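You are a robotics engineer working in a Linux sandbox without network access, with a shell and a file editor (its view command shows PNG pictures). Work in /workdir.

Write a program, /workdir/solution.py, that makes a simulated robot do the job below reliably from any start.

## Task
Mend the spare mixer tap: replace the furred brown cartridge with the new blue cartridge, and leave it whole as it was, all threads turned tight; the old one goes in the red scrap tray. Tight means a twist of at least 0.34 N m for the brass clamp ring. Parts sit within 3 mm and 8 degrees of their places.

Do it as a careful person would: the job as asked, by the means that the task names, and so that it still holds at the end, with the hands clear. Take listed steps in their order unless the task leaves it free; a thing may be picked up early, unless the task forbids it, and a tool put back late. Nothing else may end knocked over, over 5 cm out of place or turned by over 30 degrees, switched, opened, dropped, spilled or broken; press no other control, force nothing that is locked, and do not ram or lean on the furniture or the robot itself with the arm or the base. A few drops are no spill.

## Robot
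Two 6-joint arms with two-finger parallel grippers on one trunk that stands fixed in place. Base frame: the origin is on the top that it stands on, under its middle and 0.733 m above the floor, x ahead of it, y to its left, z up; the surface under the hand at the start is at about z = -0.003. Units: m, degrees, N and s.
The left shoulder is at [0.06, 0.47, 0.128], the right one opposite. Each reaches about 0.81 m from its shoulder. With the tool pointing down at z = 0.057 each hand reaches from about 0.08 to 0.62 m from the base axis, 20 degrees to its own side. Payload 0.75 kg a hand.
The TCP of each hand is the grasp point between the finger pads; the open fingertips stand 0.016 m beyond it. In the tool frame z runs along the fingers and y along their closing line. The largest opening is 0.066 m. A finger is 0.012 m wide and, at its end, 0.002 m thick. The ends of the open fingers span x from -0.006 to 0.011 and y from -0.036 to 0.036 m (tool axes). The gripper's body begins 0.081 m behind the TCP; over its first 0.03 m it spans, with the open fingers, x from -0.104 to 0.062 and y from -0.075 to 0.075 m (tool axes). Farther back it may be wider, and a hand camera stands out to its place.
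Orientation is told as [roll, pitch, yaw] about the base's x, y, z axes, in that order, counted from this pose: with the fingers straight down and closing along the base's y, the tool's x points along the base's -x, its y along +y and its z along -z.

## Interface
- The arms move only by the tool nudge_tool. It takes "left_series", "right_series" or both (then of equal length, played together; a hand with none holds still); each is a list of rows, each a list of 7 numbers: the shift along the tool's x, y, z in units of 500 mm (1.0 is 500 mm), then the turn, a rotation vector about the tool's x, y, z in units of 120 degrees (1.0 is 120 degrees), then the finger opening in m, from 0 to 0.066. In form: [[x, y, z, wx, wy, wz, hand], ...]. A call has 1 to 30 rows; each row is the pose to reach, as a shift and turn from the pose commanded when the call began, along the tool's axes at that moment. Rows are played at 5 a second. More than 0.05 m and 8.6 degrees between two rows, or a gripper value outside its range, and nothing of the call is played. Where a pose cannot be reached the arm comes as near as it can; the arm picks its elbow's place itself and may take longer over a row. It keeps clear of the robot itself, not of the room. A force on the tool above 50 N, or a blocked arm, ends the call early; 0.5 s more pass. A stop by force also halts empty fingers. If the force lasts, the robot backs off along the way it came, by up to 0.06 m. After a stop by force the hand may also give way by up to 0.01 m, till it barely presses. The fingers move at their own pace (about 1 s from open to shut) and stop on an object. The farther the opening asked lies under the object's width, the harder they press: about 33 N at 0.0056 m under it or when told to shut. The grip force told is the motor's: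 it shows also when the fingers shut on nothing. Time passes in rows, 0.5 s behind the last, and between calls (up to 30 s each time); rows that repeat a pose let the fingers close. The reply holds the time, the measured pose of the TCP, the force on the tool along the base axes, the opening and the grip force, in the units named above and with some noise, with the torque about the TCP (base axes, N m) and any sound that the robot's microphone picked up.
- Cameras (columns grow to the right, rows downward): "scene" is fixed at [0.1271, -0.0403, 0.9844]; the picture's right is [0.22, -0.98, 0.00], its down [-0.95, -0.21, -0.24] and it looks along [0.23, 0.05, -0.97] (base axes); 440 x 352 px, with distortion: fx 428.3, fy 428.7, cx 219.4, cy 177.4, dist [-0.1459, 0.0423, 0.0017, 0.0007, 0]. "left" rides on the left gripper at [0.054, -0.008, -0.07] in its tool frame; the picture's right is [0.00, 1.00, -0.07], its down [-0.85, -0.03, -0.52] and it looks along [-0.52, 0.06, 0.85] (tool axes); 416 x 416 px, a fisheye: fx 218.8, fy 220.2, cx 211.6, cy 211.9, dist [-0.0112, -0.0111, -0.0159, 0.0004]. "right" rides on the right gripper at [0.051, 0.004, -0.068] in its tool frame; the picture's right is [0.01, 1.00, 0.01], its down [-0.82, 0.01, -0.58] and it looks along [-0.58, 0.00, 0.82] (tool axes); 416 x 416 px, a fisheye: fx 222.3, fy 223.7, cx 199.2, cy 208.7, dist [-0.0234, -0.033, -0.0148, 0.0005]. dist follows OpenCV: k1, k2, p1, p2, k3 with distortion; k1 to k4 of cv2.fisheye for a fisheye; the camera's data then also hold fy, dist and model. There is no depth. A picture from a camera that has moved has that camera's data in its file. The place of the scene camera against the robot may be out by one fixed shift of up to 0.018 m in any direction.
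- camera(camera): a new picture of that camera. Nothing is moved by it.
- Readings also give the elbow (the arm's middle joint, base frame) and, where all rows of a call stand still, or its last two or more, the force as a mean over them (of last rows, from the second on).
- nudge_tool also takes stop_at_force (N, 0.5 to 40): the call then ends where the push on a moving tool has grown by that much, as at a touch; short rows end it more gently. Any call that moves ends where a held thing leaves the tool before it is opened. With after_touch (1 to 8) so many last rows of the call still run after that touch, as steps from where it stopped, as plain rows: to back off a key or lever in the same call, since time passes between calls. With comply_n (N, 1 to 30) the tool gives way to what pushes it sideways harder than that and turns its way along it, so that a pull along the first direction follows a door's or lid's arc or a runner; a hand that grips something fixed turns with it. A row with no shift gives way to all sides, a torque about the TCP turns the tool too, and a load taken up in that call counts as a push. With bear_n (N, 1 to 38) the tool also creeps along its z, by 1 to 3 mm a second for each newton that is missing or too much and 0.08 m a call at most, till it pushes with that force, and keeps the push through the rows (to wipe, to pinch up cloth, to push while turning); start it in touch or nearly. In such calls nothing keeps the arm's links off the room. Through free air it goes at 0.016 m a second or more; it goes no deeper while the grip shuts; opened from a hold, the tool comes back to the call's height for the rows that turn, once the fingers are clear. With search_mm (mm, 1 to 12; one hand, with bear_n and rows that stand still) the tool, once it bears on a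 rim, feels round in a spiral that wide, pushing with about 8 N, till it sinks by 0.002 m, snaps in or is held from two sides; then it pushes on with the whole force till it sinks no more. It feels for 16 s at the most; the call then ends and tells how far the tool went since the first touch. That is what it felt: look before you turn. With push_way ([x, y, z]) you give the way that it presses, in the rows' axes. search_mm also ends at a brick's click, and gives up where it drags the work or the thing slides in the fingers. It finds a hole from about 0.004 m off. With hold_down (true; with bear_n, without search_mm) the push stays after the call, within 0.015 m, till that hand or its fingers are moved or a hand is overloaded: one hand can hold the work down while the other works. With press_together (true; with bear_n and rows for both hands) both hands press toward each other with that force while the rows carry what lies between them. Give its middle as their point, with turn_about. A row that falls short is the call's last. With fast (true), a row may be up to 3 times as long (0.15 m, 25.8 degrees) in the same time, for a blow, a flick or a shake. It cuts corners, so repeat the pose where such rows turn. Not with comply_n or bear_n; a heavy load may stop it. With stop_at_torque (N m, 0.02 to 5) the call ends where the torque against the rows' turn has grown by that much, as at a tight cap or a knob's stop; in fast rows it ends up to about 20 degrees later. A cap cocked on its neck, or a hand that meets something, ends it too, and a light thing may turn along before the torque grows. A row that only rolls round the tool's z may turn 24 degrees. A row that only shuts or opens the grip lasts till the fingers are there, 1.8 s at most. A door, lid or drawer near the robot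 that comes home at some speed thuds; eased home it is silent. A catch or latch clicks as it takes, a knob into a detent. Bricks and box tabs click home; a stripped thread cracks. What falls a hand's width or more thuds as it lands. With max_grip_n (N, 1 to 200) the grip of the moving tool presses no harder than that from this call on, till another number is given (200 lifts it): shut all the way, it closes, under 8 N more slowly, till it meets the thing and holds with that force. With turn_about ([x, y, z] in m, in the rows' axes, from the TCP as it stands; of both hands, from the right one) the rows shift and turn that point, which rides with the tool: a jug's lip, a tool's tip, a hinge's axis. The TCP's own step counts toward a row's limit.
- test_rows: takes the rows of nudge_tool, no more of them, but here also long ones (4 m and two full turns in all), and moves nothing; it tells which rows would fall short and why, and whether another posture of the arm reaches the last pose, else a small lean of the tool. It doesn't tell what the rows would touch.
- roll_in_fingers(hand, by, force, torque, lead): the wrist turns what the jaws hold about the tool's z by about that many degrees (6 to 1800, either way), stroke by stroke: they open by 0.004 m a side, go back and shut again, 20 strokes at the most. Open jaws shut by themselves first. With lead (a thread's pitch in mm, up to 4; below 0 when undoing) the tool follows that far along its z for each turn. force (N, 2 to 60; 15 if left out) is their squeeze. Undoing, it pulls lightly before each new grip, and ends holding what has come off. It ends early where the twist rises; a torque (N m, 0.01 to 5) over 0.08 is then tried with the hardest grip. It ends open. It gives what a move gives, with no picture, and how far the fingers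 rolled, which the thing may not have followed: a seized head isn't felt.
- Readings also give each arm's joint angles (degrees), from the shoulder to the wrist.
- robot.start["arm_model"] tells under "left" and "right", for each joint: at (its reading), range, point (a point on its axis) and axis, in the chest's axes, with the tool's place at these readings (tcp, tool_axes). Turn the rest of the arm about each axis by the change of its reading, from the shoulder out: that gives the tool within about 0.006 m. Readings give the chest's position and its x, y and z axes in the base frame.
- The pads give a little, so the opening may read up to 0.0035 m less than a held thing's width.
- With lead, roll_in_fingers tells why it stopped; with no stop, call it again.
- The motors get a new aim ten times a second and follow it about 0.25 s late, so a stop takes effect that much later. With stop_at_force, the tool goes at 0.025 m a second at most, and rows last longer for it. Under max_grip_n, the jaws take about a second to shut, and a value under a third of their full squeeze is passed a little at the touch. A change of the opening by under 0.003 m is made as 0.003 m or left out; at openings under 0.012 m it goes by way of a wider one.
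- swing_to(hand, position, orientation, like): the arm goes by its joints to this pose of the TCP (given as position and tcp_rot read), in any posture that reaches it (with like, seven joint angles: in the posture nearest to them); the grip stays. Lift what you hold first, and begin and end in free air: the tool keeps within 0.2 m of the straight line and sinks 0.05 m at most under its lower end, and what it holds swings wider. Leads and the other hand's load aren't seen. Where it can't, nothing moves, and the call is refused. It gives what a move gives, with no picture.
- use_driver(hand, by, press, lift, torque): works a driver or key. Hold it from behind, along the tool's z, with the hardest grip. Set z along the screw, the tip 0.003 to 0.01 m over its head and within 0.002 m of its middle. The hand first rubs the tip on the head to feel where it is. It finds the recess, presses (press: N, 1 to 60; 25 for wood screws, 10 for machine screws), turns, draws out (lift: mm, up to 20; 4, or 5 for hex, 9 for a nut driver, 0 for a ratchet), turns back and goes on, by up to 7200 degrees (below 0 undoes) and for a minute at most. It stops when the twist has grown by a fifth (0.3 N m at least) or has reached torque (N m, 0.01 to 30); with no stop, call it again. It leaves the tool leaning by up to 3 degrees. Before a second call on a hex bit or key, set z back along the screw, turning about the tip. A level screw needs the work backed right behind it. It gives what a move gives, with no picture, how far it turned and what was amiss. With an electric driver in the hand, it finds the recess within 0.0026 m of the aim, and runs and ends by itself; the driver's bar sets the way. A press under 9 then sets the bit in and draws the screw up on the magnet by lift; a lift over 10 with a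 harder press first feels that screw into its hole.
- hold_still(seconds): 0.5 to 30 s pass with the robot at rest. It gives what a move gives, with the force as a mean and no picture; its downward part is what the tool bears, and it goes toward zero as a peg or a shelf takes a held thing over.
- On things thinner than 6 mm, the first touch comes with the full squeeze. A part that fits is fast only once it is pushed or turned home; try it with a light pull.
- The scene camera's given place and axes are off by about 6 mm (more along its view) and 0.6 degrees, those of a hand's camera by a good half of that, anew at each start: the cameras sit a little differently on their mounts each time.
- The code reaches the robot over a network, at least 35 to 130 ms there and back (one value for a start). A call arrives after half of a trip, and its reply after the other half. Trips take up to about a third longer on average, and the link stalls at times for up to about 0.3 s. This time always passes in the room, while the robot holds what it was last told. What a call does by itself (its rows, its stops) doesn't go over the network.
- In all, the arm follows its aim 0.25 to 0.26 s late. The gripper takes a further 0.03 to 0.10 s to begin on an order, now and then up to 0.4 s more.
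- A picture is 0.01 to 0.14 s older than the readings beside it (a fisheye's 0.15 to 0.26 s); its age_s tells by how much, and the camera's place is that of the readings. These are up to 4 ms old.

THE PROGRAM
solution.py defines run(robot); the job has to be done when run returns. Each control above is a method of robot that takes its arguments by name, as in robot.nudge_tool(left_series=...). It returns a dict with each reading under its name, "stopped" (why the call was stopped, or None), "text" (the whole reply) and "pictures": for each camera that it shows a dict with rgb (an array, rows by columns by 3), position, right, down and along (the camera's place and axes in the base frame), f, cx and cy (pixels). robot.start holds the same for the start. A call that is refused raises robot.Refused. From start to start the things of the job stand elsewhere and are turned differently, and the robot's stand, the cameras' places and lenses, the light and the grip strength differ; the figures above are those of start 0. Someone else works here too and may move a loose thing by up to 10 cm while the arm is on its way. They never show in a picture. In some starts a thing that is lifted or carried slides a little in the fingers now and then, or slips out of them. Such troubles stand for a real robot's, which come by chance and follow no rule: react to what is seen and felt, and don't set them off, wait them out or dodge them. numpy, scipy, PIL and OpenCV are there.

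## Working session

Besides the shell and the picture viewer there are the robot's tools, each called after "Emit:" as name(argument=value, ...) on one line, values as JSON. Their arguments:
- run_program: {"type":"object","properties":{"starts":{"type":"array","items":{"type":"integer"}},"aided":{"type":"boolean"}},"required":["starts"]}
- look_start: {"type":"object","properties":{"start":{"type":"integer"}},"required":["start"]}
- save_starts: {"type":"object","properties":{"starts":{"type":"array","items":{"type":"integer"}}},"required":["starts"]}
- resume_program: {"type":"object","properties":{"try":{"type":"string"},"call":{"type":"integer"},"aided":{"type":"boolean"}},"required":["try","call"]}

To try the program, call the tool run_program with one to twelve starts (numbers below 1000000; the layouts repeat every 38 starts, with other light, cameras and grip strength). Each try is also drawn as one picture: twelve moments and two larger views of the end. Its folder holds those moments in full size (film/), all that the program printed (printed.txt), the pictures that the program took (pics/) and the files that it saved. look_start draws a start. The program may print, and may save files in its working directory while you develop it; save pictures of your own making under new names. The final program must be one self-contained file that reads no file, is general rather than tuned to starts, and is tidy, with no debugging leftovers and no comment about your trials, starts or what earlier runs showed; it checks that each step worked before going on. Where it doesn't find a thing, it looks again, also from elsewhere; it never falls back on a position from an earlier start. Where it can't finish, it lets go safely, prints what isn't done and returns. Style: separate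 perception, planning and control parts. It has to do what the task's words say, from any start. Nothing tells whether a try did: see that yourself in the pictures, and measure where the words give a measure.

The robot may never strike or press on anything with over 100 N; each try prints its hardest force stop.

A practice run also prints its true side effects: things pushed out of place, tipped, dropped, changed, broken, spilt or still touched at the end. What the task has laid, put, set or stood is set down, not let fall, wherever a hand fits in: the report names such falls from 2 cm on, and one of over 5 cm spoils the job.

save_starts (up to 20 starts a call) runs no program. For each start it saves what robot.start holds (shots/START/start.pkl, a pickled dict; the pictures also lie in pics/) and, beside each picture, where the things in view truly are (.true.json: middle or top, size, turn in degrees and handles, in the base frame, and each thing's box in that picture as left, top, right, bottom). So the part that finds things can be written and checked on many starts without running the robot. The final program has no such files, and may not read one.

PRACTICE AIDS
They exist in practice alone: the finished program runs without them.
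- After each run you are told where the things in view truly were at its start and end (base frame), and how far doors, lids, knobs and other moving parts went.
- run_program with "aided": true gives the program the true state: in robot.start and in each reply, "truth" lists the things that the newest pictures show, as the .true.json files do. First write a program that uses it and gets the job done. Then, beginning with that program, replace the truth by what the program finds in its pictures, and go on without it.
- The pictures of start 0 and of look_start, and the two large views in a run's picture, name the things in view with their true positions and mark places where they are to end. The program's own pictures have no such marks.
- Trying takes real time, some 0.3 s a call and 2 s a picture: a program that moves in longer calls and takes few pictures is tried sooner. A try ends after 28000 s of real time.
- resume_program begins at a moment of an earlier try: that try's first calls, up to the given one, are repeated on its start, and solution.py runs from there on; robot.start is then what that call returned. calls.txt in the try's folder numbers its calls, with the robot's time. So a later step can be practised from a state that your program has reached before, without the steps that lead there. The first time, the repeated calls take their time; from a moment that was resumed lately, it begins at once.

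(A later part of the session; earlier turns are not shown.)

```bash
cd /workdir && cat src/b_view.py src/c_scene.py
```

```text
# ======================================================================================
# Perception: pictures
# ======================================================================================

class View:
    """A fisheye picture with the camera's pose as it was read and as it is believed to be."""
    ANGLE_LIMIT = 1.15

    def __init__(self, picture):
        self.rgb = np.asarray(picture["rgb"], np.float32)
        self.focal = np.array([picture["f"], picture["fy"]])
        self.centre = np.array([picture["cx"], picture["cy"]])
        self.lens = np.r_[np.array(picture["dist"])[::-1], 1.0]
        axes = np.array([picture["right"], picture["down"], picture["along"]]).T
        self.read = Pose(Rotation.from_matrix(axes).as_matrix(), picture["position"])
        self.pose = self.read
        rows, columns = np.indices(self.rgb.shape[:2])
        radius = flat_length((np.stack([columns, rows], -1) - self.centre) / self.focal)
        self.border = radius > self.distort(np.radians(63))
        self.hidden = self.border.copy()
        logs = np.log(cv2.GaussianBlur(self.rgb, (0, 0), 1.0) + 12.0)
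        self.tint = np.stack([logs[..., 1] - logs[..., 0], logs[..., 1] - logs[..., 2], logs.mean(-1)], -1)
        self.red = (self.tint[..., 0] < -0.55) & (self.tint[..., 1] < -0.8 * self.tint[..., 0])
        self.blue = self.tint[..., 0] - self.tint[..., 1] > 0.55
        self.off_board = None

    def distort(self, angle):
        inner = np.minimum(angle, self.ANGLE_LIMIT)
        return inner * np.polyval(self.lens, inner * inner) + 0.5 * (angle - inner)

    def project(self, points, pose=None):
        pose = pose or self.pose
        local = (points - pose.p) @ pose.R
        across = np.hypot(local[..., 0], local[..., 1]) + 1e-12
        stretch = self.distort(np.arctan2(across, local[..., 2])) / across
        return local[..., :2] * stretch[..., None] * self.focal + self.centre

    def cover(self, pieces, margin=1):
        """Mask of the pixels that convex pieces cover."""
        mask = np.zeros(self.hidden.shape, np.uint8)
        for piece in pieces:
            pixels = np.round(np.clip(self.project(piece), -2000, 2000)).astype(np.int32)
            cv2.fillConvexPoly(mask, cv2.convexHull(pixels), 1)
        return cv2.dilate(mask, np.ones((2 * margin + 1,) * 2, np.uint8)) > 0

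    @cached_property
    def edges(self):
        """Per pixel, the edge's normal at twice its angle; the length is near 1 on a clear edge."""
        smooth = cv2.GaussianBlur(np.sqrt(self.rgb + 10), (0, 0), 0.8)
        gradient = cv2.Scharr(smooth, -1, 1, 0) / 32 + 1j * cv2.Scharr(smooth, -1, 0, 1) / 32
        doubled = (gradient ** 2).sum(-1)
        strength = np.sqrt(np.abs(doubled)).astype(np.float32) + 1e-6
        doubled /= strength * (cv2.dilate(strength, np.ones((5, 5))) + 0.25)
        return np.stack([doubled.real, doubled.imag], -1).astype(np.float32)

    def learn_board_colour(self, points):
        """Set off_board, below 1 where a pixel has the commonest greenish tint among these points."""
        pixels = self.project(points)[None]
        tints = sample(self.tint, pixels)[sample(~self.hidden, pixels) > 0.99]
        tints = tints[(tints[:, 2] > np.log(55)) & (tints[:, 2] < np.log(215))]
        if len(tints) < 20:
            self.off_board = np.full(self.hidden.shape, 9.0)
            return
        spread = np.array([0.03, 0.04, 0.2])
        seeds = tints[::5]
        density = np.exp(-0.5 * (((seeds[:, None] - tints) / spread) ** 2).sum(-1)).sum(1)
        mode = seeds[np.argmax(density * np.exp(8 * seeds[:, :2].min(1)))]
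        for _ in range(4):
            mode = np.average(tints, axis=0, weights=np.exp(-0.5 * (((tints - mode) / spread) ** 2).sum(-1)))
        d = self.tint - mode
        shade = d[..., 2] / np.where(d[..., 2] > 0, 0.4, 0.75)
        self.off_board = np.sqrt((d[..., 0] / 0.075) ** 2 + (d[..., 1] / 0.11) ** 2 + shade ** 2)

    def board_votes(self, points):
        """+1 where the bare board shows at a grid of points, -1 where something else does, else 0."""
        return sample(np.clip((0.9 - self.off_board) / 0.3, -1, 1) * ~self.hidden, self.project(points))


def sample(image, pixels):
    pixels = np.asarray(pixels, np.float32)
    return cv2.remap(np.asarray(image, np.float32), pixels[..., 0], pixels[..., 1], cv2.INTER_LINEAR)


def edge_normals(view, points, tangents, inward, pose=None):
    """Pixels of edge points and their normals in the picture, pointing against `inward`."""
    pixels = view.project(points, pose)
    normals = unit(view.project(points + 1e-4 * tangents, pose) - pixels)[:, ::-1] * [-1, 1]
    towards = view.project(points + 1e-4 * inward, pose) - pixels
    return pixels, -normals * np.sign((towards * normals).sum(1, keepdims=True))


def find_edges(view, unlike, hidden, pixels, normals, reach):
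    """Search along the normals for where a colour ends (`unlike` rises past 1): found, pixels."""
    steps = np.arange(-reach - 5, reach + 5.01, 0.5)
    lines = pixels[:, None] + steps[None, :, None] * normals[:, None]
    along = (normals[:, ::-1] * [-1, 1])[:, None]
    colours = sum(sample(view.rgb, lines + k * along) for k in (-1, 0, 0, 1))
    slope = np.linalg.norm(ndimage.gaussian_filter1d(colours, 1.2, axis=1, order=1), axis=2)
    alike = np.clip((1.1 - sample(unlike, lines)) / 0.5, 0, 1)
    drop = ndimage.correlate1d(alike, np.r_[np.ones(6), np.zeros(5), -np.ones(6)] / 6, axis=1, mode="nearest")
    blocked = ndimage.maximum_filter1d(sample(~hidden, lines) < 0.99, 13, axis=1)
    drop[blocked | (np.abs(steps) > reach)] = -1
    each = np.arange(len(pixels))
    best = np.argmax(drop - 0.15 * (steps / reach) ** 2, axis=1)
    found = drop[each, best] > 0.6
    best = np.argmax(slope * (np.abs(steps - steps[best, None]) <= 2), axis=1).clip(1, len(steps) - 2)
    before, peak, after = (slope[each, best + k] for k in (-1, 0, 1))
    found &= (peak >= before) & (peak >= after)
    offsets = steps[best] + 0.25 * (before - after) / np.minimum(before - 2 * peak + after, -1e-6)
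    return found, pixels + offsets[:, None] * normals


def calibrate_mount(view, mount, opening):
    """Correct the camera's pose on the tool from the outline of the open fingers."""
    points, tangents, inward = [], [], []
    for side, (start, end, way_in, count) in itertools.product((-1, 1), FINGER_LINES):
        start, end = MM * np.array([start, end]) * [1, side, 1] + [0, side * opening / 2, 0]
        points += list(np.linspace(start, end, count))
        tangents += [unit(end - start)] * count
        inward += [way_in] * count
    edges = np.array(points), np.array(tangents), np.array(inward)
    points = edges[0]

    light = cv2.GaussianBlur(view.rgb.max(-1), (0, 0), 0.7)
    logs = np.log(cv2.GaussianBlur(light, (0, 0), 1.0) + 10)
    normals = edge_normals(view, *edges, mount)[1]
    shifts = block(*[range(-10, 11)] * 3)
    pixels, out = view.project(points[::2] - shifts[:, None], mount), 2.5 * normals[::2]
    contrast = np.clip(sample(logs, pixels + out) - sample(logs, pixels - out), -0.3, 0.7).mean(1)
    change = np.r_[shifts[np.argmax(contrast)], np.zeros(4)]

    inside = view.project(points, mount.moved(change[:3])) - 4 * normals
    dark = np.percentile(sample(light, inside[None]), 70)
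    unlike = np.clip((light - dark) / (0.4 * dark + 8), 0, 9)
    for reach in (5, 3):
        pixels, normals = edge_normals(view, *edges, mount.moved(change[:3], change[3:6]))
        found, pixels = find_edges(view, unlike, view.border, pixels, normals, reach)

        def misfit(x):
            gaps = ((view.project(points, mount.moved(x[:3], x[3:6])) - pixels) * normals).sum(1)
            return np.r_[gaps[found] + x[6], 75 * x[:3], 67 * reach * x[3:6], reach * x[6]]

        change = least_squares(misfit, change, loss="soft_l1", f_scale=reach / 10,
                               x_scale=[MM] * 3 + [0.005] * 3 + [0.3]).x
    return mount.moved(change[:3], change[3:6])


# ======================================================================================
# Perception: the board and the tap
# ======================================================================================

def rectangle_edges(pose, sides, height, count=40):
    """Points, tangents and outward normals round a level rectangle."""
    tangents = np.roll(SIDE_NORMALS, -1, axis=0)
    points = [SIDE_NORMALS[k] * sides[k] + height * UP
              + np.linspace(3 * MM - sides[k - 1], sides[(k + 1) % 4] - 3 * MM, count)[:, None] * tangents[k]
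              for k in range(4)]
    return (pose(np.vstack(points)), np.repeat(tangents, count, 0) @ pose.R.T,
            np.repeat(SIDE_NORMALS, count, 0) @ pose.R.T)


@dataclass
class Scene:
    """What is known of the work. The tap's frame stands on the board, with the spout along -x.

    A loose part is listed with its pose, a fitted one with its offset from its seat.
    """
    tap: Pose
    scale: float = 1.0
    board: Pose = None
    board_sides: np.ndarray = None
    tray: Pose = None
    tray_sides: np.ndarray = None
    fitted: dict = field(default_factory=lambda: dict.fromkeys([OLD, RING, COVER, LEVER], Pose()))
    loose: dict = field(default_factory=dict)

    @property
    def level(self):
        return self.tap.p[2]

    def forget(self, part):
        self.fitted.pop(part, None)
        self.loose.pop(part, None)

    def without(self, part):
        rest = replace(self, fitted=dict(self.fitted), loose=dict(self.loose))
        rest.forget(part)
        return rest

    def placed(self, pieces, pose):
        return [pose(piece * self.scale) for piece in pieces]

    def body(self, part, pose):
        return pose(np.vstack(part.pieces) * self.scale)

    def on_axis(self, nominal_height):
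        return self.tap.raised(nominal_height * self.scale)

    def tap_pieces(self):
        pieces = self.placed(TAP_BODY, self.tap)
        for part, offset in self.fitted.items():
            pieces += self.placed(part.pieces, self.on_axis(part.seat) @ offset)
        return pieces

    def loose_pieces(self):
        return [piece for part, pose in self.loose.items() for piece in self.placed(part.pieces, pose)]

    def tray_pieces(self):
        """The tray's floor and its four walls."""
        if self.tray is None:
            return []
        floor, rim = (rectangle_edges(self.tray, self.tray_sides, z, 4)[0] for z in (0, TRAY_RIM))
        return [floor, *np.hstack([floor.reshape(4, 4, 3), rim.reshape(4, 4, 3)])]

    def leaflet_pieces(self):
        """Tiles of the slope behind the board on which the leaflet may stand."""
        slope = self.board @ Pose(turn("y", 31), [self.board_sides[0] + 20 * MM, 0, 0])
        return [slope(block([0], (y, y + 70), (z, z + 110))) for y in range(-350, 350, 70) for z in (0, 110, 220)]

    def in_tray(self, part):
        if self.tray is None or part not in self.loose:
            return False
        points = self.body(part, self.tray.inverse @ self.loose[part])
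        return np.all(points @ SIDE_NORMALS.T < self.tray_sides + 3 * MM) and points[:, 2].min() < TRAY_RIM / 2

    def board_points(self):
        if self.board is None:
            return self.tap(flat_grid(np.linspace(-0.17, 0.1, 30), np.linspace(-0.26, 0.26, 50))).reshape(-1, 3)
        ahead, left, behind, right = self.board_sides
        return self.board(flat_grid(np.linspace(-behind, ahead, 30), np.linspace(-right, left, 60))).reshape(-1, 3)

    def board_margin(self, points):
        """How far inside the board's edge the points lie."""
        return (self.board_sides - self.board.inverse(points) @ SIDE_NORMALS.T).min(-1)

    def edges(self, change=np.zeros(8)):
        """Edges of the bare board (round the plate first) with the way into it, after a trial change."""
        tap = self.tap.moved([*change[:2], 0], change[2] * UP)
        plate = rectangle_edges(tap, PLATE_SIDES * self.scale, PLATE_TOP * self.scale)
        if self.board is None:
            return plate
        points, tangents, outward = rectangle_edges(self.board.moved(rotation=change[3] * UP),
                                                    self.board_sides + change[4:], 0)
        return tuple(map(np.vstack, zip(plate, (points, tangents, -outward))))

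    def apply(self, change):
        self.tap = self.tap.moved([*change[:2], 0], change[2] * UP)
        if self.board is not None:
            self.board = self.board.moved(rotation=change[3] * UP)
            self.board_sides = self.board_sides + change[4:]


def adjust(scene, views, reaches, camera_doubt, tap_doubt=(1e-6, 1e-4), board_doubt=(1e-6, 1e-4)):
    """Fit the cameras, the tap and the board to the edges seen; each doubt is (metres, degrees).

    Returns how many points of the plate's and of the board's edge were in view and how many fit.
    """
    doubt = np.r_[[tap_doubt[0]] * 2, np.radians([tap_doubt[1], board_doubt[1]]), [board_doubt[0]] * 4,
                  np.tile(np.repeat([camera_doubt[0], np.radians(camera_doubt[1])], 3), len(views))]
    total = np.zeros(len(doubt))
    for reach in reaches:
        matches = []
        for view in views:
            hidden = view.hidden | view.cover(scene.tap_pieces() + scene.loose_pieces() + scene.tray_pieces())
            pixels, normals = edge_normals(view, *scene.edges())
            in_view = sample(~ndimage.maximum_filter(hidden, 9, cval=True, mode="constant"), pixels[None])[0] > 0.99
            matches.append((in_view, normals, *find_edges(view, view.off_board, hidden, pixels, normals, reach)))

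        def gaps(x):
            points = scene.edges(x[:8])[0]
            return np.array([((view.project(points, view.pose.moved(c[:3], c[3:])) - pixels) * normals).sum(1)
                             for view, c, (_, normals, _, pixels) in zip(views, x[8:].reshape(-1, 6), matches)])

        found = np.array([match[2] for match in matches])
        change = np.zeros(len(doubt))
        start = gaps(change)[found]
        slopes = np.array([(gaps(step)[found] - start) / 1e-6 for step in 1e-6 * np.eye(len(doubt))]).T
        for softness in np.geomspace(reach, max(0.5, reach / 8), 8):
            weights = 2 / (1 + ((start + slopes @ change) / softness) ** 2)
            change = -np.linalg.solve(slopes.T * weights @ slopes + np.diag(doubt ** -2.0),
                                      slopes.T * weights @ start + total / doubt ** 2)
        fits = found & (np.abs(gaps(change)) < 1)
        total += change
        scene.apply(change[:8])
        for view, c in zip(views, change[8:].reshape(-1, 6)):
            view.pose = view.pose.moved(c[:3], c[3:])
    in_view = np.array([match[0] for match in matches]) | fits
    return [flags.reshape(len(views), -1, 160).sum((0, 2)) for flags in (in_view, fits)]


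def search_plate(view, level, scales):
    """The tap's pose and scale from the plate-shaped gap in the board's colour."""
    cell = 4 * MM
    span = np.arange(-100, 101) * cell
    stencil = flat_grid(span[65:-65], span[65:-65])
    spout = (stencil[..., 0] < 0) & (np.abs(stencil[..., 1]) < 20 * MM)
    best = (-np.inf, None, None)
    for yaw in range(-45, 46, 3):
        points = upright([0.35, 0, level + PLATE_TOP], yaw)(flat_grid(span, span))
        votes = view.board_votes(points) * sample(~view.red, view.project(points))
        for scale in scales:
            outside = (stencil @ SIDE_NORMALS.T - PLATE_SIDES * scale).max(-1)
            rim, band = (outside < 0) & (outside > -16 * MM), (outside > 0) & (outside < 16 * MM) & ~spout
            template = band / band.sum() - 0.7 * rim / rim.sum() - 0.5 * (outside < 0) / (outside < 0).sum()
            scores = cv2.filter2D(votes, -1, template, borderType=cv2.BORDER_CONSTANT)
            if scores.max() > best[0]:
                x, y, _ = points.reshape(-1, 3)[scores.argmax()]
                best = (scores.max(), upright([x, y, level], yaw), scale)
    return best[1:]


def search_board(scene, views):
    """Set the board's rectangle roughly, from views that are placed against the tap."""
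    xs, ys = np.arange(-0.28, 0.28, 4 * MM), np.arange(-0.42, 0.42, 4 * MM)
    best = -np.inf
    for yaw in range(-30, 31, 2):
        board = upright(scene.tap.p, scene.tap.yaw + yaw)
        votes = np.clip(sum(np.maximum(view.board_votes(board(flat_grid(xs, ys))), -0.5) for view in views), -1, 1)
        rows, columns = slice(len(xs) // 2 - 30, len(xs) // 2 + 15), None
        for _ in range(2):
            columns = widest_run(votes[rows].sum(0), 45)
            rows = widest_run(votes[:, columns].sum(1), 15)
        if votes[rows, columns].sum() > best:
            best = votes[rows, columns].sum()
            scene.board = board
            scene.board_sides = np.array([xs[rows][-1], ys[columns][-1], -xs[rows][0], -ys[columns][0]]) + 2 * MM


def widest_run(profile, least):
    """The stretch with the largest sum that reaches at least so far to both sides of the middle."""
    low, high = len(profile) // 2 - least, len(profile) // 2 + least
    return slice(low - np.argmax(np.cumsum(profile[low::-1])), high + np.argmax(np.cumsum(profile[high:])) + 1)


def register(view):
    """Place a view against a tap of nominal size at the origin; returns the plate's rough middle, or None."""
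    view.learn_board_colour(flat_grid(np.linspace(0.2, 0.42, 30), np.linspace(-0.25, 0.25, 60)).reshape(-1, 3))
    scene = Scene(*search_plate(view, 0.0, (0.86, 0.93, 1.0, 1.07, 1.14)))
    view.learn_board_colour(scene.board_points())
    in_view, fits = adjust(scene, [view], (8, 5, 3), camera_doubt=(0.02, 3))
    relative = scene.tap.inverse @ view.pose
    view.pose = Pose(relative.R, relative.p / scene.scale)
    return scene.tap(PLATE.mean(0)) if fits[0] >= max(45, 0.55 * in_view[0]) else None


def survey(shots):
    """Build the scene from registered views, given as (view, arm, joints, camera mount).

    The cameras' travel gives its scale, and the same fit gives the arms' errors.
    """
    views = [shot[0] for shot in shots]
    arms = list(dict.fromkeys(shot[1] for shot in shots))
    scene = Scene(Pose())
    search_board(scene, views)
    adjust(scene, views, (12, 8, 5, 3), camera_doubt=(0.02, 3), board_doubt=(0.02, 3))

    def misfit(x):
        scene.tap, scene.scale = upright(x[:3], x[3]), x[4]
        terms = []
        for arm, errors in zip(arms, x[5:].reshape(-1, 9)):
            arm.errors = errors
            terms.append(errors / np.r_[np.radians([1, 1, 1, 2, 2, 4]), [3 * MM] * 3])
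        for view, arm, joints, mount in shots:
            seen = scene.tap @ Pose(view.pose.R, view.pose.p * scene.scale)
            terms.append(seen.gap(arm.true_pose(joints) @ mount) / np.repeat([MM, np.radians(0.4)], 3))
        return np.concatenate(terms)

    x = np.r_[0.35, 0, 0, 0, 1, np.zeros(9 * len(arms))]
    for loss in ("soft_l1", "cauchy"):
        x = least_squares(misfit, x, loss=loss, f_scale=2, x_scale="jac").x
    strays = np.linalg.norm(misfit(x)[9 * len(arms):].reshape(-1, 6), axis=1)
    if strays.max() > 6:
        if len(shots) < 7:
            raise Failure("the views of the tap do not agree")
        return survey([shot for shot, stray in zip(shots, strays) if stray < strays.max()])
    scene.board = scene.tap @ scene.board
    scene.board_sides = scene.board_sides * scene.scale
    for view in views:
        view.pose = scene.tap @ Pose(view.pose.R, view.pose.p * scene.scale)
    return scene


def track(scene, view):
    """Correct a view's pose, and the tap's if it has slid; tells whether the tap was seen well."""
    believed, tap = view.pose, scene.tap
    view.learn_board_colour(scene.board_points())
    for attempt in range(3):
        view.pose, scene.tap = believed, tap
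        if attempt == 2:
            scene.tap = search_plate(view, scene.level, [scene.scale])[0]
        in_view, fits = adjust(scene, [view], (22, 10, 5, 3) if attempt else (8, 4, 3),
                               camera_doubt=(4 * MM, 1.0) if attempt else (1.5 * MM, 0.3),
                               tap_doubt=(10 * MM, 5) if attempt else (0.7 * MM, 0.5))
        if in_view[0] < 45:
            scene.tap = tap
            return False
        if fits[0] >= 0.6 * in_view[0]:
            return True
    view.pose, scene.tap = believed, tap
    return False
```

```bash
cd /workdir && cat src/d_parts.py
```

```text
# ======================================================================================
# Perception: loose and held parts
# ======================================================================================

JUST_SEEN, CLEARLY_SEEN = 0.3, 0.42      # shares of a part's outline


def outline(view, part, scale, pose):
    """The visible points of a part's outline, and their normals as View.edges gives them."""
    camera = pose.inverse(view.pose.p)
    pieces, marks = (part.pieces, part.top) if camera[2] > 0 else (part.pieces[::-1], part.underside)
    shapes = [pose(shape * scale) for shape in pieces + marks]
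    spacing = np.clip(0.25 / np.linalg.norm(camera), 1.2, 3)
    points, normals = [], []
    for k, shape in enumerate(shapes):
        pixels = view.project(shape)
        corners = cv2.convexHull(pixels.astype(np.float32), returnPoints=False)[:, 0]
        corners = np.r_[corners, corners[0]]
        run = np.r_[0, np.cumsum(flat_length(np.diff(pixels[corners], axis=0)))]
        here, ahead = (np.stack([np.interp(np.arange(0, run[-1] - 0.5, spacing) + step, run, values)
                                 for values in shape[corners].T], 1) for step in (0, 0.5))
        pixels = view.project(here)
        doubled = -(unit(view.project(ahead) - pixels) @ [1, 1j]) ** 2
        in_front = view.cover(shapes[k + 1:len(pieces)], 0)
        visible = sample(~(view.hidden | in_front), pixels[None])[0] > 0.99
        points.append(here[visible])
        normals.append(np.stack([doubled.real, doubled.imag], 1)[visible])
    return np.vstack(points), np.vstack(normals)


def agreement(edges, pixels, normals):
    """The share of an outline, given along the last axis, that lies on edges that run its way."""
    return (sample(edges, pixels) * normals).sum((-1, -2)) / max(len(normals), 60) if len(normals) else 0


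def evolve(score, spread, size=80, rounds=30):
    """Differential evolution: the change with the highest score, sought about this widely."""
    chance = np.random.default_rng(0)
    crowd = chance.normal(size=(15 * size, len(spread))) * spread * chance.uniform(0.2, 1.3, (15 * size, 1))
    scores = score(crowd)
    crowd, scores = crowd[np.argsort(scores)[-size:]], np.sort(scores)[-size:]
    for _ in range(rounds):
        leaders = crowd[chance.choice(np.argsort(scores)[-size // 5:], size)]
        steps = leaders - crowd + chance.permutation(crowd) - chance.permutation(crowd)
        trials = crowd + chance.uniform(0.1, 0.9, (size, 1)) * steps
        results = score(trials)
        crowd[results > scores] = trials[results > scores]
        scores = np.maximum(scores, results)
    return crowd[np.argmax(scores)]


def fit_outline(views, part, scale, pose, doubt, frame=None):
    """Move a part's pose to where its outline shows; returns it with the share of outline seen.

    The doubt gives the likely shifts (mm) and turns (degrees) along and about the axes of `frame`.
    """
    frame = frame or pose
    doubt = np.r_[MM * np.array(doubt[:3]), np.radians(doubt[3:])] + 1e-9
    total = np.zeros(6)
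    for blur, share in ((1.2, 1), (0.1, 0.3)):
        sights = [(view, cv2.GaussianBlur(view.edges, (0, 0), blur), *outline(view, part, scale, pose))
                  for view in views]

        def seen(changes):
            turns, shares = Rotation.from_rotvec(-changes[:, 3:]).as_matrix(), np.zeros(len(changes))
            for view, edges, points, normals in sights:
                pixels = view.project(frame.inverse(points) @ turns + changes[:, None, :3], frame.inverse @ view.pose)
                shares += agreement(edges, pixels, normals) / len(views)
            return shares

        change = evolve(lambda x: seen(x) - 0.004 * (((total + x) / doubt) ** 2).sum(1), share * doubt)
        total += change
        pose = frame @ Pose().moved(change[:3], change[3:]) @ frame.inverse @ pose
    return pose, seen(change[None])[0]


def blobs(mask, least):
    labels, count = ndimage.label(mask)
    return [blob for blob in (labels == k for k in range(1, count + 1)) if blob.sum() >= least]


def board_grid(scene, beyond, cell):
    ahead, left, behind, right = scene.board_sides + beyond
    return scene.board(flat_grid(np.arange(-behind, ahead, cell), np.arange(-right, left, cell)))


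def best_fit(fits):
    """The best of some (pose, share) pairs; the pose is None if too little of it was seen."""
    pose, share = max(fits, key=lambda fit: fit[1], default=(None, 0))
    return pose if share >= JUST_SEEN else None, share


def refit(scene, view, part, pose, spread=2.5):
    """A loose part's pose within about this many millimetres of a guess, and the share seen."""
    twist = spread * {NEW: 5, OLD: 5, LEVER: 2}.get(part, 0)
    if pose.tilt < 6 and abs(pose.p[2] - scene.level) < 4 * MM:
        standing = upright([*pose.p[:2], scene.level], pose.yaw)
        return fit_outline([view], part, scene.scale, standing, (spread, spread, 1.5, 0.5, 0.5, twist))
    return fit_outline([view], part, scene.scale, pose, (spread, spread, spread, 3, 3, twist))


def find_new_cartridge(scene, view):
    """The pose of the blue cartridge if it stands in view, else None."""
    points = board_grid(scene, 40 * MM, 2 * MM)
    blue = sample(view.blue & ~view.hidden, view.project(points + 16 * MM * UP)) > 0.5
    guesses = [refit(scene, view, NEW, upright(points[blob].mean(0), 0), 5)[0]
               for blob in blobs(ndimage.binary_fill_holes(ndimage.binary_closing(blue)), 50)]
    return best_fit(refit(scene, view, NEW, guess, 1.5) for guess in guesses)[0]


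def unexplained_edges(scene, view):
    """A view's edges but for those of the known things."""
    lines = list(scene.edges()[0].reshape(-1, 4, 3))
    known = scene.tap_pieces() + scene.loose_pieces() + scene.tray_pieces()[1:] + scene.leaflet_pieces() + lines
    return view.edges * ~(view.cover(known, 2) | ndimage.binary_dilation(view.hidden, iterations=3))[..., None]


def find_fallen(scene, views, part, place):
    """A part's pose near a place, lying flat on any side or propped up, and the share seen."""
    views = [copy.copy(view) for view in views]
    for view in views:
        view.edges = unexplained_edges(scene, view)
    fields = [cv2.GaussianBlur(view.edges, (0, 0), 1.5) for view in views]
    span = np.arange(-42, 43, 3) * MM
    shifts = flat_grid(span, span).reshape(-1, 1, 3)

    def scan(tilt, yaw):
        pose = Pose(turn("xz", [tilt, yaw]))
        body = scene.body(part, pose)
        pose = pose.moved([*(place - body.mean(0))[:2], scene.level + 4 * MM - body[:, 2].min()])
        shares = np.zeros(len(shifts))
        for view, edges in zip(views, fields):
            points, normals = outline(view, part, scene.scale, pose)
            shares += agreement(edges, view.project(points[::2] + shifts), normals[::2])
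        return shares.max(), pose.moved(shifts[shares.argmax(), 0])

    fits = []
    for flat, rock, odds in ((True, 2, 1), (False, 10, 0.88)):
        tilts = [tilt for tilt in np.arange(0, {LEVER: 360, RING: 181, COVER: 181}.get(part, 136), 22.5)
                 if (tilt % 90 == 0) == flat]
        guesses = [scan(tilt, yaw) for tilt in tilts for yaw in range(0, 360, 12 if tilt % 180 or part is LEVER else 360)]
        for pose in by_merit(guesses)[:5]:
            for shift in (3, 1.5):
                pose, share = fit_outline(views, part, scene.scale, pose, (shift, shift, 1.5 * shift, rock, rock, 8),
                                          Pose(p=scene.body(part, pose).mean(0)))
            fits.append((pose, share * odds))
    return best_fit(fits)


def find_on_tap(scene, views, part):
    """The pose of a part that has fallen back onto the tap, and the share seen."""
    shape = SUNK if part in (OLD, NEW) else part
    turns = {SUNK: (5, 5, 25), LEVER: (5, 10, 10)}.get(shape, (6, 6, 0))
    fits = []
    for height in np.linspace(part.seat, part.entry, 4):
        pose = fit_outline(views, shape, scene.scale, scene.on_axis(height), (2, 2, 4, *turns))[0]
        shares = [fit_outline([view], shape, scene.scale, pose, (0.7, 0.7, 1, 1, 1, 1))[1] for view in views]
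        fits.append((pose, np.mean(shares)))
    return best_fit(fits)


def cluttered_places(scene, view):
    """Places on and round the board where unknown edges of all directions meet, as (merit, place) pairs."""
    points = board_grid(scene, np.array([0.05, 0.14, 0.14, 0.14]), 2 * MM)
    edges = sample(unexplained_edges(scene, view), view.project(points + 20 * MM * UP))
    edges *= flat_length(edges)[..., None] ** 2
    merit = cv2.GaussianBlur(flat_length(edges), (0, 0), 9) - flat_length(cv2.GaussianBlur(edges, (0, 0), 9))
    peaks = ((merit == ndimage.maximum_filter(merit, 31)) & (merit > 0.02)
             & (flat_length(points - view.pose.p) < 0.22) & (flat_length(points) > TRUNK_ROOM))
    merit[scene.board_margin(points) < -10 * MM] /= 2
    return list(zip(merit[peaks], points[peaks]))


def with_slot_known(view, scale, pose):
    """A cartridge's pose, which its square stem leaves open by a quarter turn, settled by its key slot."""
    camera = pose.inverse(view.pose.p)
    facing = pose @ Pose(turn("z", 90 * np.round(np.arctan2(camera[1], camera[0]) / (np.pi / 2))))

    def colour(angles, heights):
        points = np.vstack([block([14.9], [0], heights) @ turn("z", angle) for angle in angles])
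        return sample(view.rgb, view.project(facing(points * scale))[None])[0].mean(0)

    beside, low = (-22, -17, 17, 22), (0.5, 1.5, 2.5, 3.5)
    contrast = colour(beside, (-5, -4)) - colour(beside, (6, 7))
    notch = (colour((-4, 0, 4), low) - colour(beside, low)) @ contrast / (contrast @ contrast + 1)
    return facing @ Pose(turn("z", 90 if notch > 0.15 else 0))


def find_tray(scene, view):
    """The red tray's pose and half sides, or None if it is not wholly in view."""
    cell = 3 * MM
    points = board_grid(scene, 0.1, cell)
    inside = np.all([sample(view.red & ~view.hidden, view.project(points + z * UP)) > 0.5
                     for z in (TRAY_FLOOR, TRAY_RIM)], axis=0)
    for blob in blobs(ndimage.binary_fill_holes(inside), 500):
        middle, size, yaw = cv2.minAreaRect((points[blob][:, :2] / MM).astype(np.float32))
        if 65 < min(size) and 85 < max(size) < 140 and blob.sum() * (cell / MM) ** 2 > 0.85 * np.prod(size):
            return upright([*MM * np.array(middle), scene.level], yaw), MM * np.tile(size, 2) / 2 + 1.5 * cell
    return None


def measure_held(view, part, scale, tool, believed):
    """A held part's pose in the tool's frame, with the share of its outline seen."""
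    pads = tool @ Pose(p=PAD_MIDDLE)
    twist = 3 if part in (OLD, NEW, LEVER) else 0
    pose, share = fit_outline([view], part, scale, tool @ believed, (2.5, 0.6, 3, 0.7, 4, twist), pads)
    pose, share = fit_outline([view], part, scale, pose, (1, 0.4, 1, 0.5, 2, twist / 2), pads)
    return tool.inverse @ pose, share
```

```bash
cd /workdir && cat src/e_plan.py src/f_hand.py
```

```text
# ======================================================================================
# Planning
# ======================================================================================

HEADROOM = 28 * MM
LEAST_ELBOW_BEND, LEAST_WRIST_BEND = np.radians([33, 15])
EASY_LEAN, MOST_LEAN = 30, 47
FIT, STAND_UP, LAY_DOWN, SHIFT = range(4)      # what a grasp on a loose part is good for


def tool_axes(yaw, lean=0):
    """Fingers down, turned by yaw, then leant about their closing line so that they point ahead."""
    return turn("z", yaw) @ turn("y", -lean) @ DOWNWARD


def grasp_pose(scene, part, position, yaw, lean=0):
    """The tool's pose for holding an upright part whose underside is at this position."""
    tool = Pose(tool_axes(yaw, lean))
    pads = tool(PAD_MIDDLE)
    height = max(LOWEST_PADS, part.tips * scene.scale + pads[2] - tool(FINGERTIPS)[:, 2].min())
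    return Pose(tool.R, position + height * UP - pads)


def opening_for(scene, part):
    return min(FULL_OPENING, 2 * part.radius * scene.scale + 20 * MM)


def travel_level(scene):
    """The height above which fingertips and held parts pass over everything on the board."""
    return max(piece[:, 2].max() for piece in scene.tap_pieces()) + HEADROOM


def within_reach(arm, pose):
    joints = arm.joints_for(pose)
    return (joints is not None and joints[Arm.ELBOW] > LEAST_ELBOW_BEND and joints[Arm.WRIST] > LEAST_WRIST_BEND
            and np.abs(arm.limits - joints).min() > np.radians(10))


def tap_grasp(scene, arm, part):
    """Yaw and lean of the tool for taking a part off the tap or fitting it."""
    direction = arm.bearing(scene.tap.p)[1]
    for lean, limit in itertools.product(range(0, MOST_LEAN, 3), (0, 15) if part is LEVER else (0, 30, 90)):
        yaw = scene.tap.yaw + np.clip(direction - scene.tap.yaw, -limit, limit)
        if within_reach(arm, grasp_pose(scene, part, scene.on_axis(part.seat).p, yaw, lean)):
            return yaw, lean
    raise Failure(f"the {part.name} is out of reach")


def cloud(pieces, count):
    """Points spread over convex pieces."""
    chance = np.random.default_rng(0)
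    ends = np.concatenate([chance.choice(piece, (count, 2)) for piece in pieces])
    return ends[:, 0] + chance.beta(0.5, 0.5, (len(ends), 1)) * (ends[:, 1] - ends[:, 0])


def obstacles(scene, but, floor=-1.0):
    """All things but one, above a floor, as a function that tells how far some points keep from them."""
    others = scene.without(but)
    pieces = others.tap_pieces() + others.loose_pieces() + scene.tray_pieces() + scene.placed([PLATE], scene.tap)
    things = np.vstack([cloud(pieces, 1000), cloud(scene.leaflet_pieces(), 100)])
    tree = cKDTree(things[things[:, 2] > floor])
    return lambda points, enough: min(enough, tree.query(points, distance_upper_bound=enough)[0].min())


def gripper_points(scene, part):
    return np.vstack([cloud(finger_pieces(opening_for(scene, part)) + GRIPPER_BODY, 40), *GRIPPER_BODY])


def safe_tilt(part):
    """The tilt from which a part that is let go surely settles upright."""
    return 8 if part.height > 2 * part.radius else 25


def suits_lever(spin, slant, purpose):
    """Whether a grasp keeps clear of the lever's arm, and has it level when the lever is laid down."""
    off_arm = abs(wrap(spin - 90, 180))
    if purpose == LAY_DOWN and off_arm > 15:
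        return False
    return abs(slant) >= 66 if off_arm < 50 else not EASY_LEAN < abs(slant) < 135


def grasp_choices(scene, arm, part, purpose):
    """The tool's spins about a part's axis and its slants against that axis that serve a purpose."""
    spins = range(0, 360, 15)
    if purpose == FIT:
        yaw, lean = tap_grasp(scene, arm, part)
        spins = {LEVER: [yaw - scene.tap.yaw], NEW: [spin for spin in spins if abs(wrap(spin, 90)) <= 15]}.get(part, spins)
        return list(itertools.product(spins, range(lean, max(lean, EASY_LEAN) + 1, 3)))
    limit = MOST_LEAN + {STAND_UP: safe_tilt(part), LAY_DOWN: 90, SHIFT: 180}[purpose]
    return [(spin, slant) for spin in spins for slant in range(-180, 180, 3)
            if abs(slant) <= limit and (part is not LEVER or suits_lever(spin, slant, purpose))]


def best_grasp(scene, arm, part, pose, purpose):
    """The roomiest and straightest grasp on a loose part, as the tool's pose in the part's frame, or None."""
    floor = scene.body(part, pose)[:, 2].min()
    room, gripper = obstacles(scene, part, floor + 3 * MM), gripper_points(scene, part)
    corners = np.vstack([FINGERTIPS + [0, side * opening_for(scene, part), 0] for side in (-0.5, 0.5)] + GRIPPER_BODY)
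    options = []
    for spin, slant in grasp_choices(scene, arm, part, purpose):
        grasp = grasp_pose(scene, part, 0, spin, slant)
        tool = pose @ grasp
        lean, cant = 180 - tool.tilt, abs(np.degrees(np.arcsin(tool.R[2, 1])))
        if lean <= MOST_LEAN and cant < 25 and tool(corners)[:, 2].min() > floor + 2 * MM:
            clear = room(tool(gripper), 18 * MM)
            if clear > 3 * MM:
                options.append((clear / MM - 0.01 * abs(tool.yaw) - 0.08 * abs(slant) - 0.12 * lean - 0.2 * cant, grasp))
    return next((grasp for grasp in by_merit(options) if within_reach(arm, pose @ grasp)), None)


def release_pose(scene, part, in_hand):
    """A held part's pose when it is set down at the origin: as nearly upright as the tool's lean allows."""
    spin = in_hand.inverse.yaw
    slant = np.degrees(np.arctan2(-in_hand.R[0, 2], -in_hand.R[2, 2]))
    beyond = abs(slant) - MOST_LEAN - 5
    if beyond <= safe_tilt(part):
        tilt = np.clip(abs(slant) - EASY_LEAN, 0, safe_tilt(part))
    else:
        tilt = 90 if beyond <= 90 and (part is not LEVER or abs(wrap(spin - 90, 180)) < 23) else 180
    pose = Pose(turn("zy", [-spin, np.copysign(tilt, slant)]))
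    return pose.raised(-scene.body(part, pose)[:, 2].min())


def at_rest(pose, level):
    """The pose that a part takes when it is let go on a surface."""
    return upright([*pose.p[:2], level], pose.yaw) if pose.tilt < 45 else pose


def parking_place(scene, arm, part, in_hand, fitter):
    """A held part's pose at a free place on the board, from where it can go on its way to the fitter's arm."""
    room, release = obstacles(scene, part), release_pose(scene, part, in_hand)
    gripper = (release @ in_hand.inverse)(gripper_points(scene, part))
    body = cloud(scene.placed(part.pieces, release), 60)
    purpose = (FIT, STAND_UP, LAY_DOWN)[round(release.tilt / 90)]
    taker = fitter if purpose == FIT else arm
    options = []
    for spot in board_grid(scene, -part.radius - 12 * MM, 12 * MM).reshape(-1, 3):
        distances = np.array([arm.bearing(spot)[0], taker.bearing(spot)[0]])
        if distances.min() < 0.24 or distances.max() > 0.62 or flat_length(spot) < 0.2 or room([spot], 1) < 35 * MM:
            continue
        merit = (0.2 * min(scene.board_margin(spot), 55 * MM) - 0.02 * flat_length(spot - scene.tap.p)
                 - 0.1 * max(0, distances.max() - 0.48))
        for yaw in range(-180, 180, 30):
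            frame = upright(spot, yaw)
            clear = min(room(frame(body), 35 * MM), 2 * room(frame(gripper), 20 * MM))
            if clear > 12 * MM:
                options.append((merit + clear - 0.02 * MM * abs(yaw), frame @ release))
    places = (pose for pose in by_merit(options) if within_reach(arm, pose @ in_hand.inverse))
    places = list(itertools.islice(places, 0, 300, 5))
    if not places:
        raise Failure(f"there is no free place for the {part.name}")
    return next((pose for pose in places if best_grasp(scene, taker, part, at_rest(pose, scene.level), purpose)),
                places[0])


def is_free(scene, part, place):
    return obstacles(scene, part)(cloud(scene.placed(part.pieces, place), 60), 12 * MM) >= 12 * MM


def tray_place(scene, arm, in_hand):
    """The held part's pose on the tray's floor, with the hand pointing away from its shoulder."""
    return upright(scene.tray(TRAY_FLOOR * UP), arm.bearing(scene.tray.p)[1] - in_hand.inverse.yaw)


def viewpoint(arm, place, height, aside=0, roll=0):
    """A pose this high above a place, and as nearly over it as can be, that points the tool at it."""
    frame = upright(place, arm.bearing(place)[1])
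    for back in np.arange(0, 0.3, 0.02):
        slant = np.degrees([-np.arctan2(back, height), -np.arctan2(aside, np.hypot(back, height))])
        pose = frame @ Pose(turn("YXZ", [*slant, roll]) @ DOWNWARD, [-back, aside, height])
        if within_reach(arm, pose):
            return pose
    raise Failure("a place cannot be looked at")


def lookouts(scene):
    """Places to look at so that the whole board has been seen."""
    ahead, left, behind, right = scene.board_sides - 60 * MM
    return scene.board([(x, y, 0) for y in np.linspace(left, -right, 4) for x in (ahead, -behind)])


# ======================================================================================
# Control
# ======================================================================================

TOUCH = 4.5       # N beyond friction that count as a contact


class Hand:
    """Moves one arm and its gripper.

    The joints are springs with friction: each stands still while its command leads its reading
    by an angle within its slack. Fine moves up and down are made by the shoulder with the elbow
    at rest, so they run true, and the shoulder's lead beyond its slack gauges the force.
    """
    SLACK = np.radians([[-0.25, -0.2, -0.8, -0.2, -0.15, -0.25], [0.15, 0.2, 0.05, 0.2, 0.25, 0.25]])
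    SHOULDER_SAG = np.radians([4.5, 1.0])                   # per metre of reach
    SHOULDER_STIFFNESS = 260                                # N m per radian
    SWEEP = np.array([2, 2, 1.3, 1, 1, 1])                  # how much each joint's turn fills a row
    STEERING = np.radians([0.55, 0, 0, 0.9, 0.8, 1.0])      # the most lead that steering builds up

    def __init__(self, robot, side):
        self.robot, self.side, self.arm = robot, side, Arm(robot.start, side)
        self.outward = 1 if side == "left" else -1
        self.extra_slack = np.zeros(2)
        self.held = self.in_hand = self.grip_width = self.sound = None
        self.read(robot.start)
        self.command, self.opening = self.joints, FULL_OPENING
        self.mount = self.pose.inverse @ View(robot.start["pictures"][side]).read

    @property
    def pose(self):
        return self.arm.true_pose(self.joints)

    @property
    def part_pose(self):
        return self.pose @ self.in_hand

    @property
    def tip(self):
        """The point of the tool that is steered: a held part's underside, else the fingers' end."""
        return self.in_hand.p if self.held else FINGERTIPS.mean(0)

    @property
    def lead(self):
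        return self.command - self.joints

    def height_above(self, goal):
        return self.pose(self.tip)[2] - goal(self.tip)[2]

    def slack(self, joints):
        """Each joint's lead when it turns backward (first row) and forward, which lowers the hand."""
        slack, reach = self.SLACK.copy(), self.arm.bearing(self.arm.true_pose(joints).p)[0]
        slack[:, Arm.SHOULDER] += self.extra_slack - self.SHOULDER_SAG * min(reach, 0.56)
        return slack

    # ---- Calls to the robot

    def read(self, reply):
        tool = Pose(turn("xyz", reply[f"{self.side}_tcp_rot"]) @ DOWNWARD, reply[f"{self.side}_position"])
        rounded = np.radians(reply[f"{self.side}_joint angles"])[Arm.JOINTS]
        joints = self.arm.solve(tool, rounded)
        self.joints = rounded if joints is None else joints
        self.width = reply[f"{self.side}_gripper_width"]
        self.twist = abs(reply[f"{self.side}_ft_torque"][2])
        self.stopped = reply["stopped"]
        if self.stopped:
            self.command = self.joints
        self.sound = [self.sound, *re.findall("snap|pop", str(reply.get("heard")))][-1]
        if self.held and (self.width < self.grip_width - 4 * MM or "left the tool" in str(self.stopped)):
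            part, self.held = self.held, None
            raise Dropped(f"the {part.name} slipped out of the fingers")

    def picture(self):
        self.read(self.robot.hold_still(seconds=0.5))
        view = View(self.robot.camera(camera=self.side)["pictures"][self.side])
        view.pose = self.pose @ self.mount
        view.hidden |= view.cover([self.pose(piece) for piece in finger_pieces(self.width + 2 * MM)], 0)
        return view

    def aim(self, lead):
        """Command the joints to these angles ahead of their readings."""
        self.command = self.joints + lead
        pose = self.arm.chain(self.command)[0]
        self.read(self.robot.swing_to(
            hand=self.side, position=pose.p.tolist(), like=np.insert(np.degrees(self.command), 2, 0).tolist(),
            orientation=Rotation.from_matrix(pose.R @ DOWNWARD).as_euler("xyz", degrees=True).tolist()))

    def play(self, commands, **options):
        """Run through joint commands, five a second; tells whether that went without a stop."""
        for first in range(0, len(commands), 30):
            origin, batch = self.arm.chain(self.command)[0].inverse, commands[first:first + 30]
            steps = [origin @ self.arm.chain(joints)[0] for joints in batch]
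            rows = [np.r_[step.p / 0.5, np.degrees(rotvec(step.R)) / 120, self.opening].tolist() for step in steps]
            self.command = batch[-1]
            self.read(self.robot.nudge_tool(**{f"{self.side}_series": rows}, **options))
            if self.stopped:
                return False
        return True

    # ---- Moves through free air

    def over(self, goal, height):
        """The pose from which the shoulder alone lowers the tool by this much onto the goal."""
        joints = self.arm.joints_for(goal)
        if joints is None:
            raise Failure(f"a place is out of the {self.side} arm's reach")
        return self.arm.true_pose(self.arm.hinged(joints, goal.raised(height), self.tip))

    def move(self, goal):
        """Go to a pose along a straight line, to within some millimetres."""
        start, end = self.pose, self.arm.joints_for(goal)
        if end is None:
            raise Failure(f"a place is out of the {self.side} arm's reach")
        travel = goal.p - start.p
        count = int(max(np.linalg.norm(travel) / (25 * MM), np.degrees(np.abs(end - self.joints).sum()) / 7)) + 1
        last, lead, commands = self.joints, self.slack(self.joints).mean(0), [self.command]
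        for share in np.arange(1, count + 1) / count:
            joints = self.arm.brought_to(self.joints + share * (end - self.joints), start.p + share * travel)
            backward, forward = self.slack(joints)
            moves = np.abs(joints - last) > 0.1 * (forward - backward)
            lead = np.where(moves, np.where(joints > last, forward, backward), lead)
            last = np.where(moves, joints, last)
            rows = int(np.degrees(np.abs(last + lead - commands[-1]) @ self.SWEEP) / 8.5) + 1
            commands += list(np.linspace(commands[-1], last + lead, rows + 1)[1:])
        if not self.play(commands[1:] + commands[-1:]):
            raise Failure(f"the {self.side} arm was stopped")

    # ---- Fine moves

    def relax(self):
        self.aim(self.slack(self.joints).mean(0))

    def steered(self, error):
        """Leads that work off a joint error sideways and leave the shoulder and the elbow at ease."""
        limit = self.STEERING + np.abs(error)
        return np.where(self.STEERING > 0, np.clip(self.lead + 0.7 * error, -limit, limit),
                        self.slack(self.joints).mean(0))

    def settle(self, goal, tolerance):
        """Work the tip sideways till it is this nearly in line with its place at the goal."""
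        for _ in range(15):
            error = self.arm.hinged(self.joints, goal.raised(self.height_above(goal)), self.tip) - self.joints
            if flat_length(goal(self.tip) - self.pose(self.tip)) < tolerance and np.abs(error).max() < np.radians(0.8):
                return
            self.aim(self.steered(error))

    def slide(self, goal, step, force=TOUCH, until=lambda: False):
        """Go straight up or down in steps; tells whether that ended before this force was met."""
        down = int(self.height_above(goal) > 0)
        way, excess, drift = 2 * down - 1, -np.radians(0.2), [self.extra_slack[down]] * 2
        for _ in range(90):
            left = way * self.height_above(goal)
            if left < 0.7 * MM or until():
                return True
            advance = np.clip(left, 1.5 * MM, step)
            error = self.arm.hinged(self.joints, goal.raised(way * (left - advance)), self.tip) - self.joints
            levers = -self.arm.chain(self.joints)[1][2]
            lead = self.steered(error)
            lead[Arm.SHOULDER] = self.slack(self.joints)[down, Arm.SHOULDER] + way * excess + error[Arm.SHOULDER]
            lead[Arm.ELBOW] += way * max(excess, 0) * levers[Arm.ELBOW] / levers[Arm.SHOULDER]
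            self.aim(lead)
            excess = way * (self.lead - self.slack(self.joints)[down])[Arm.SHOULDER]
            if left - way * self.height_above(goal) > 0.6 * advance and excess < np.radians(0.7):
                drift.append(np.clip(self.extra_slack[down] + way * excess, *np.radians([-0.7, 0.7])))
                excess -= way * (np.median(drift[-7:]) - self.extra_slack[down])
                self.extra_slack[down] = np.median(drift[-7:])
            elif self.stopped or self.SHOULDER_STIFFNESS * excess / max(levers[Arm.SHOULDER], 0.45) > force:
                break
        return False

    def home_in(self, goal):
        if abs(self.height_above(goal)) > 1.5 * MM:
            self.slide(goal, 2 * MM)
        self.settle(goal, 0.5 * MM)

    def press(self, force, until=lambda: False):
        return self.slide(self.pose.raised(-25 * MM), 2 * MM, force, until)

    def roll(self, degrees, pace=20, **options):
        """Turn the wrist alone, anticlockwise from above, by `pace` degrees a row."""
        way = -np.sign(self.arm.axes[Arm.ROLL] @ self.arm.tool.R[:, 2]) * np.eye(6)[Arm.ROLL]
        angles = np.linspace(0, np.radians(degrees), int(np.ceil(abs(degrees) / pace)) + 1)[1:]
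        return self.play([self.command + angle * way for angle in angles], **options)

    # ---- The fingers

    def set_fingers(self, opening):
        self.held = None
        self.relax()
        self.opening = opening
        self.play([self.command])

    def grip(self, part, pose, scale):
        """Shut the fingers on a part that has this pose; tells whether they found it."""
        self.set_fingers(0.0)
        if abs(self.width + MM - 2 * part.radius * scale) > 4 * MM:
            return False
        in_hand = self.pose.inverse @ pose
        self.held, self.in_hand, self.grip_width = part, Pose(in_hand.R, in_hand.p * [1, 0, 1]), self.width
        return True
```

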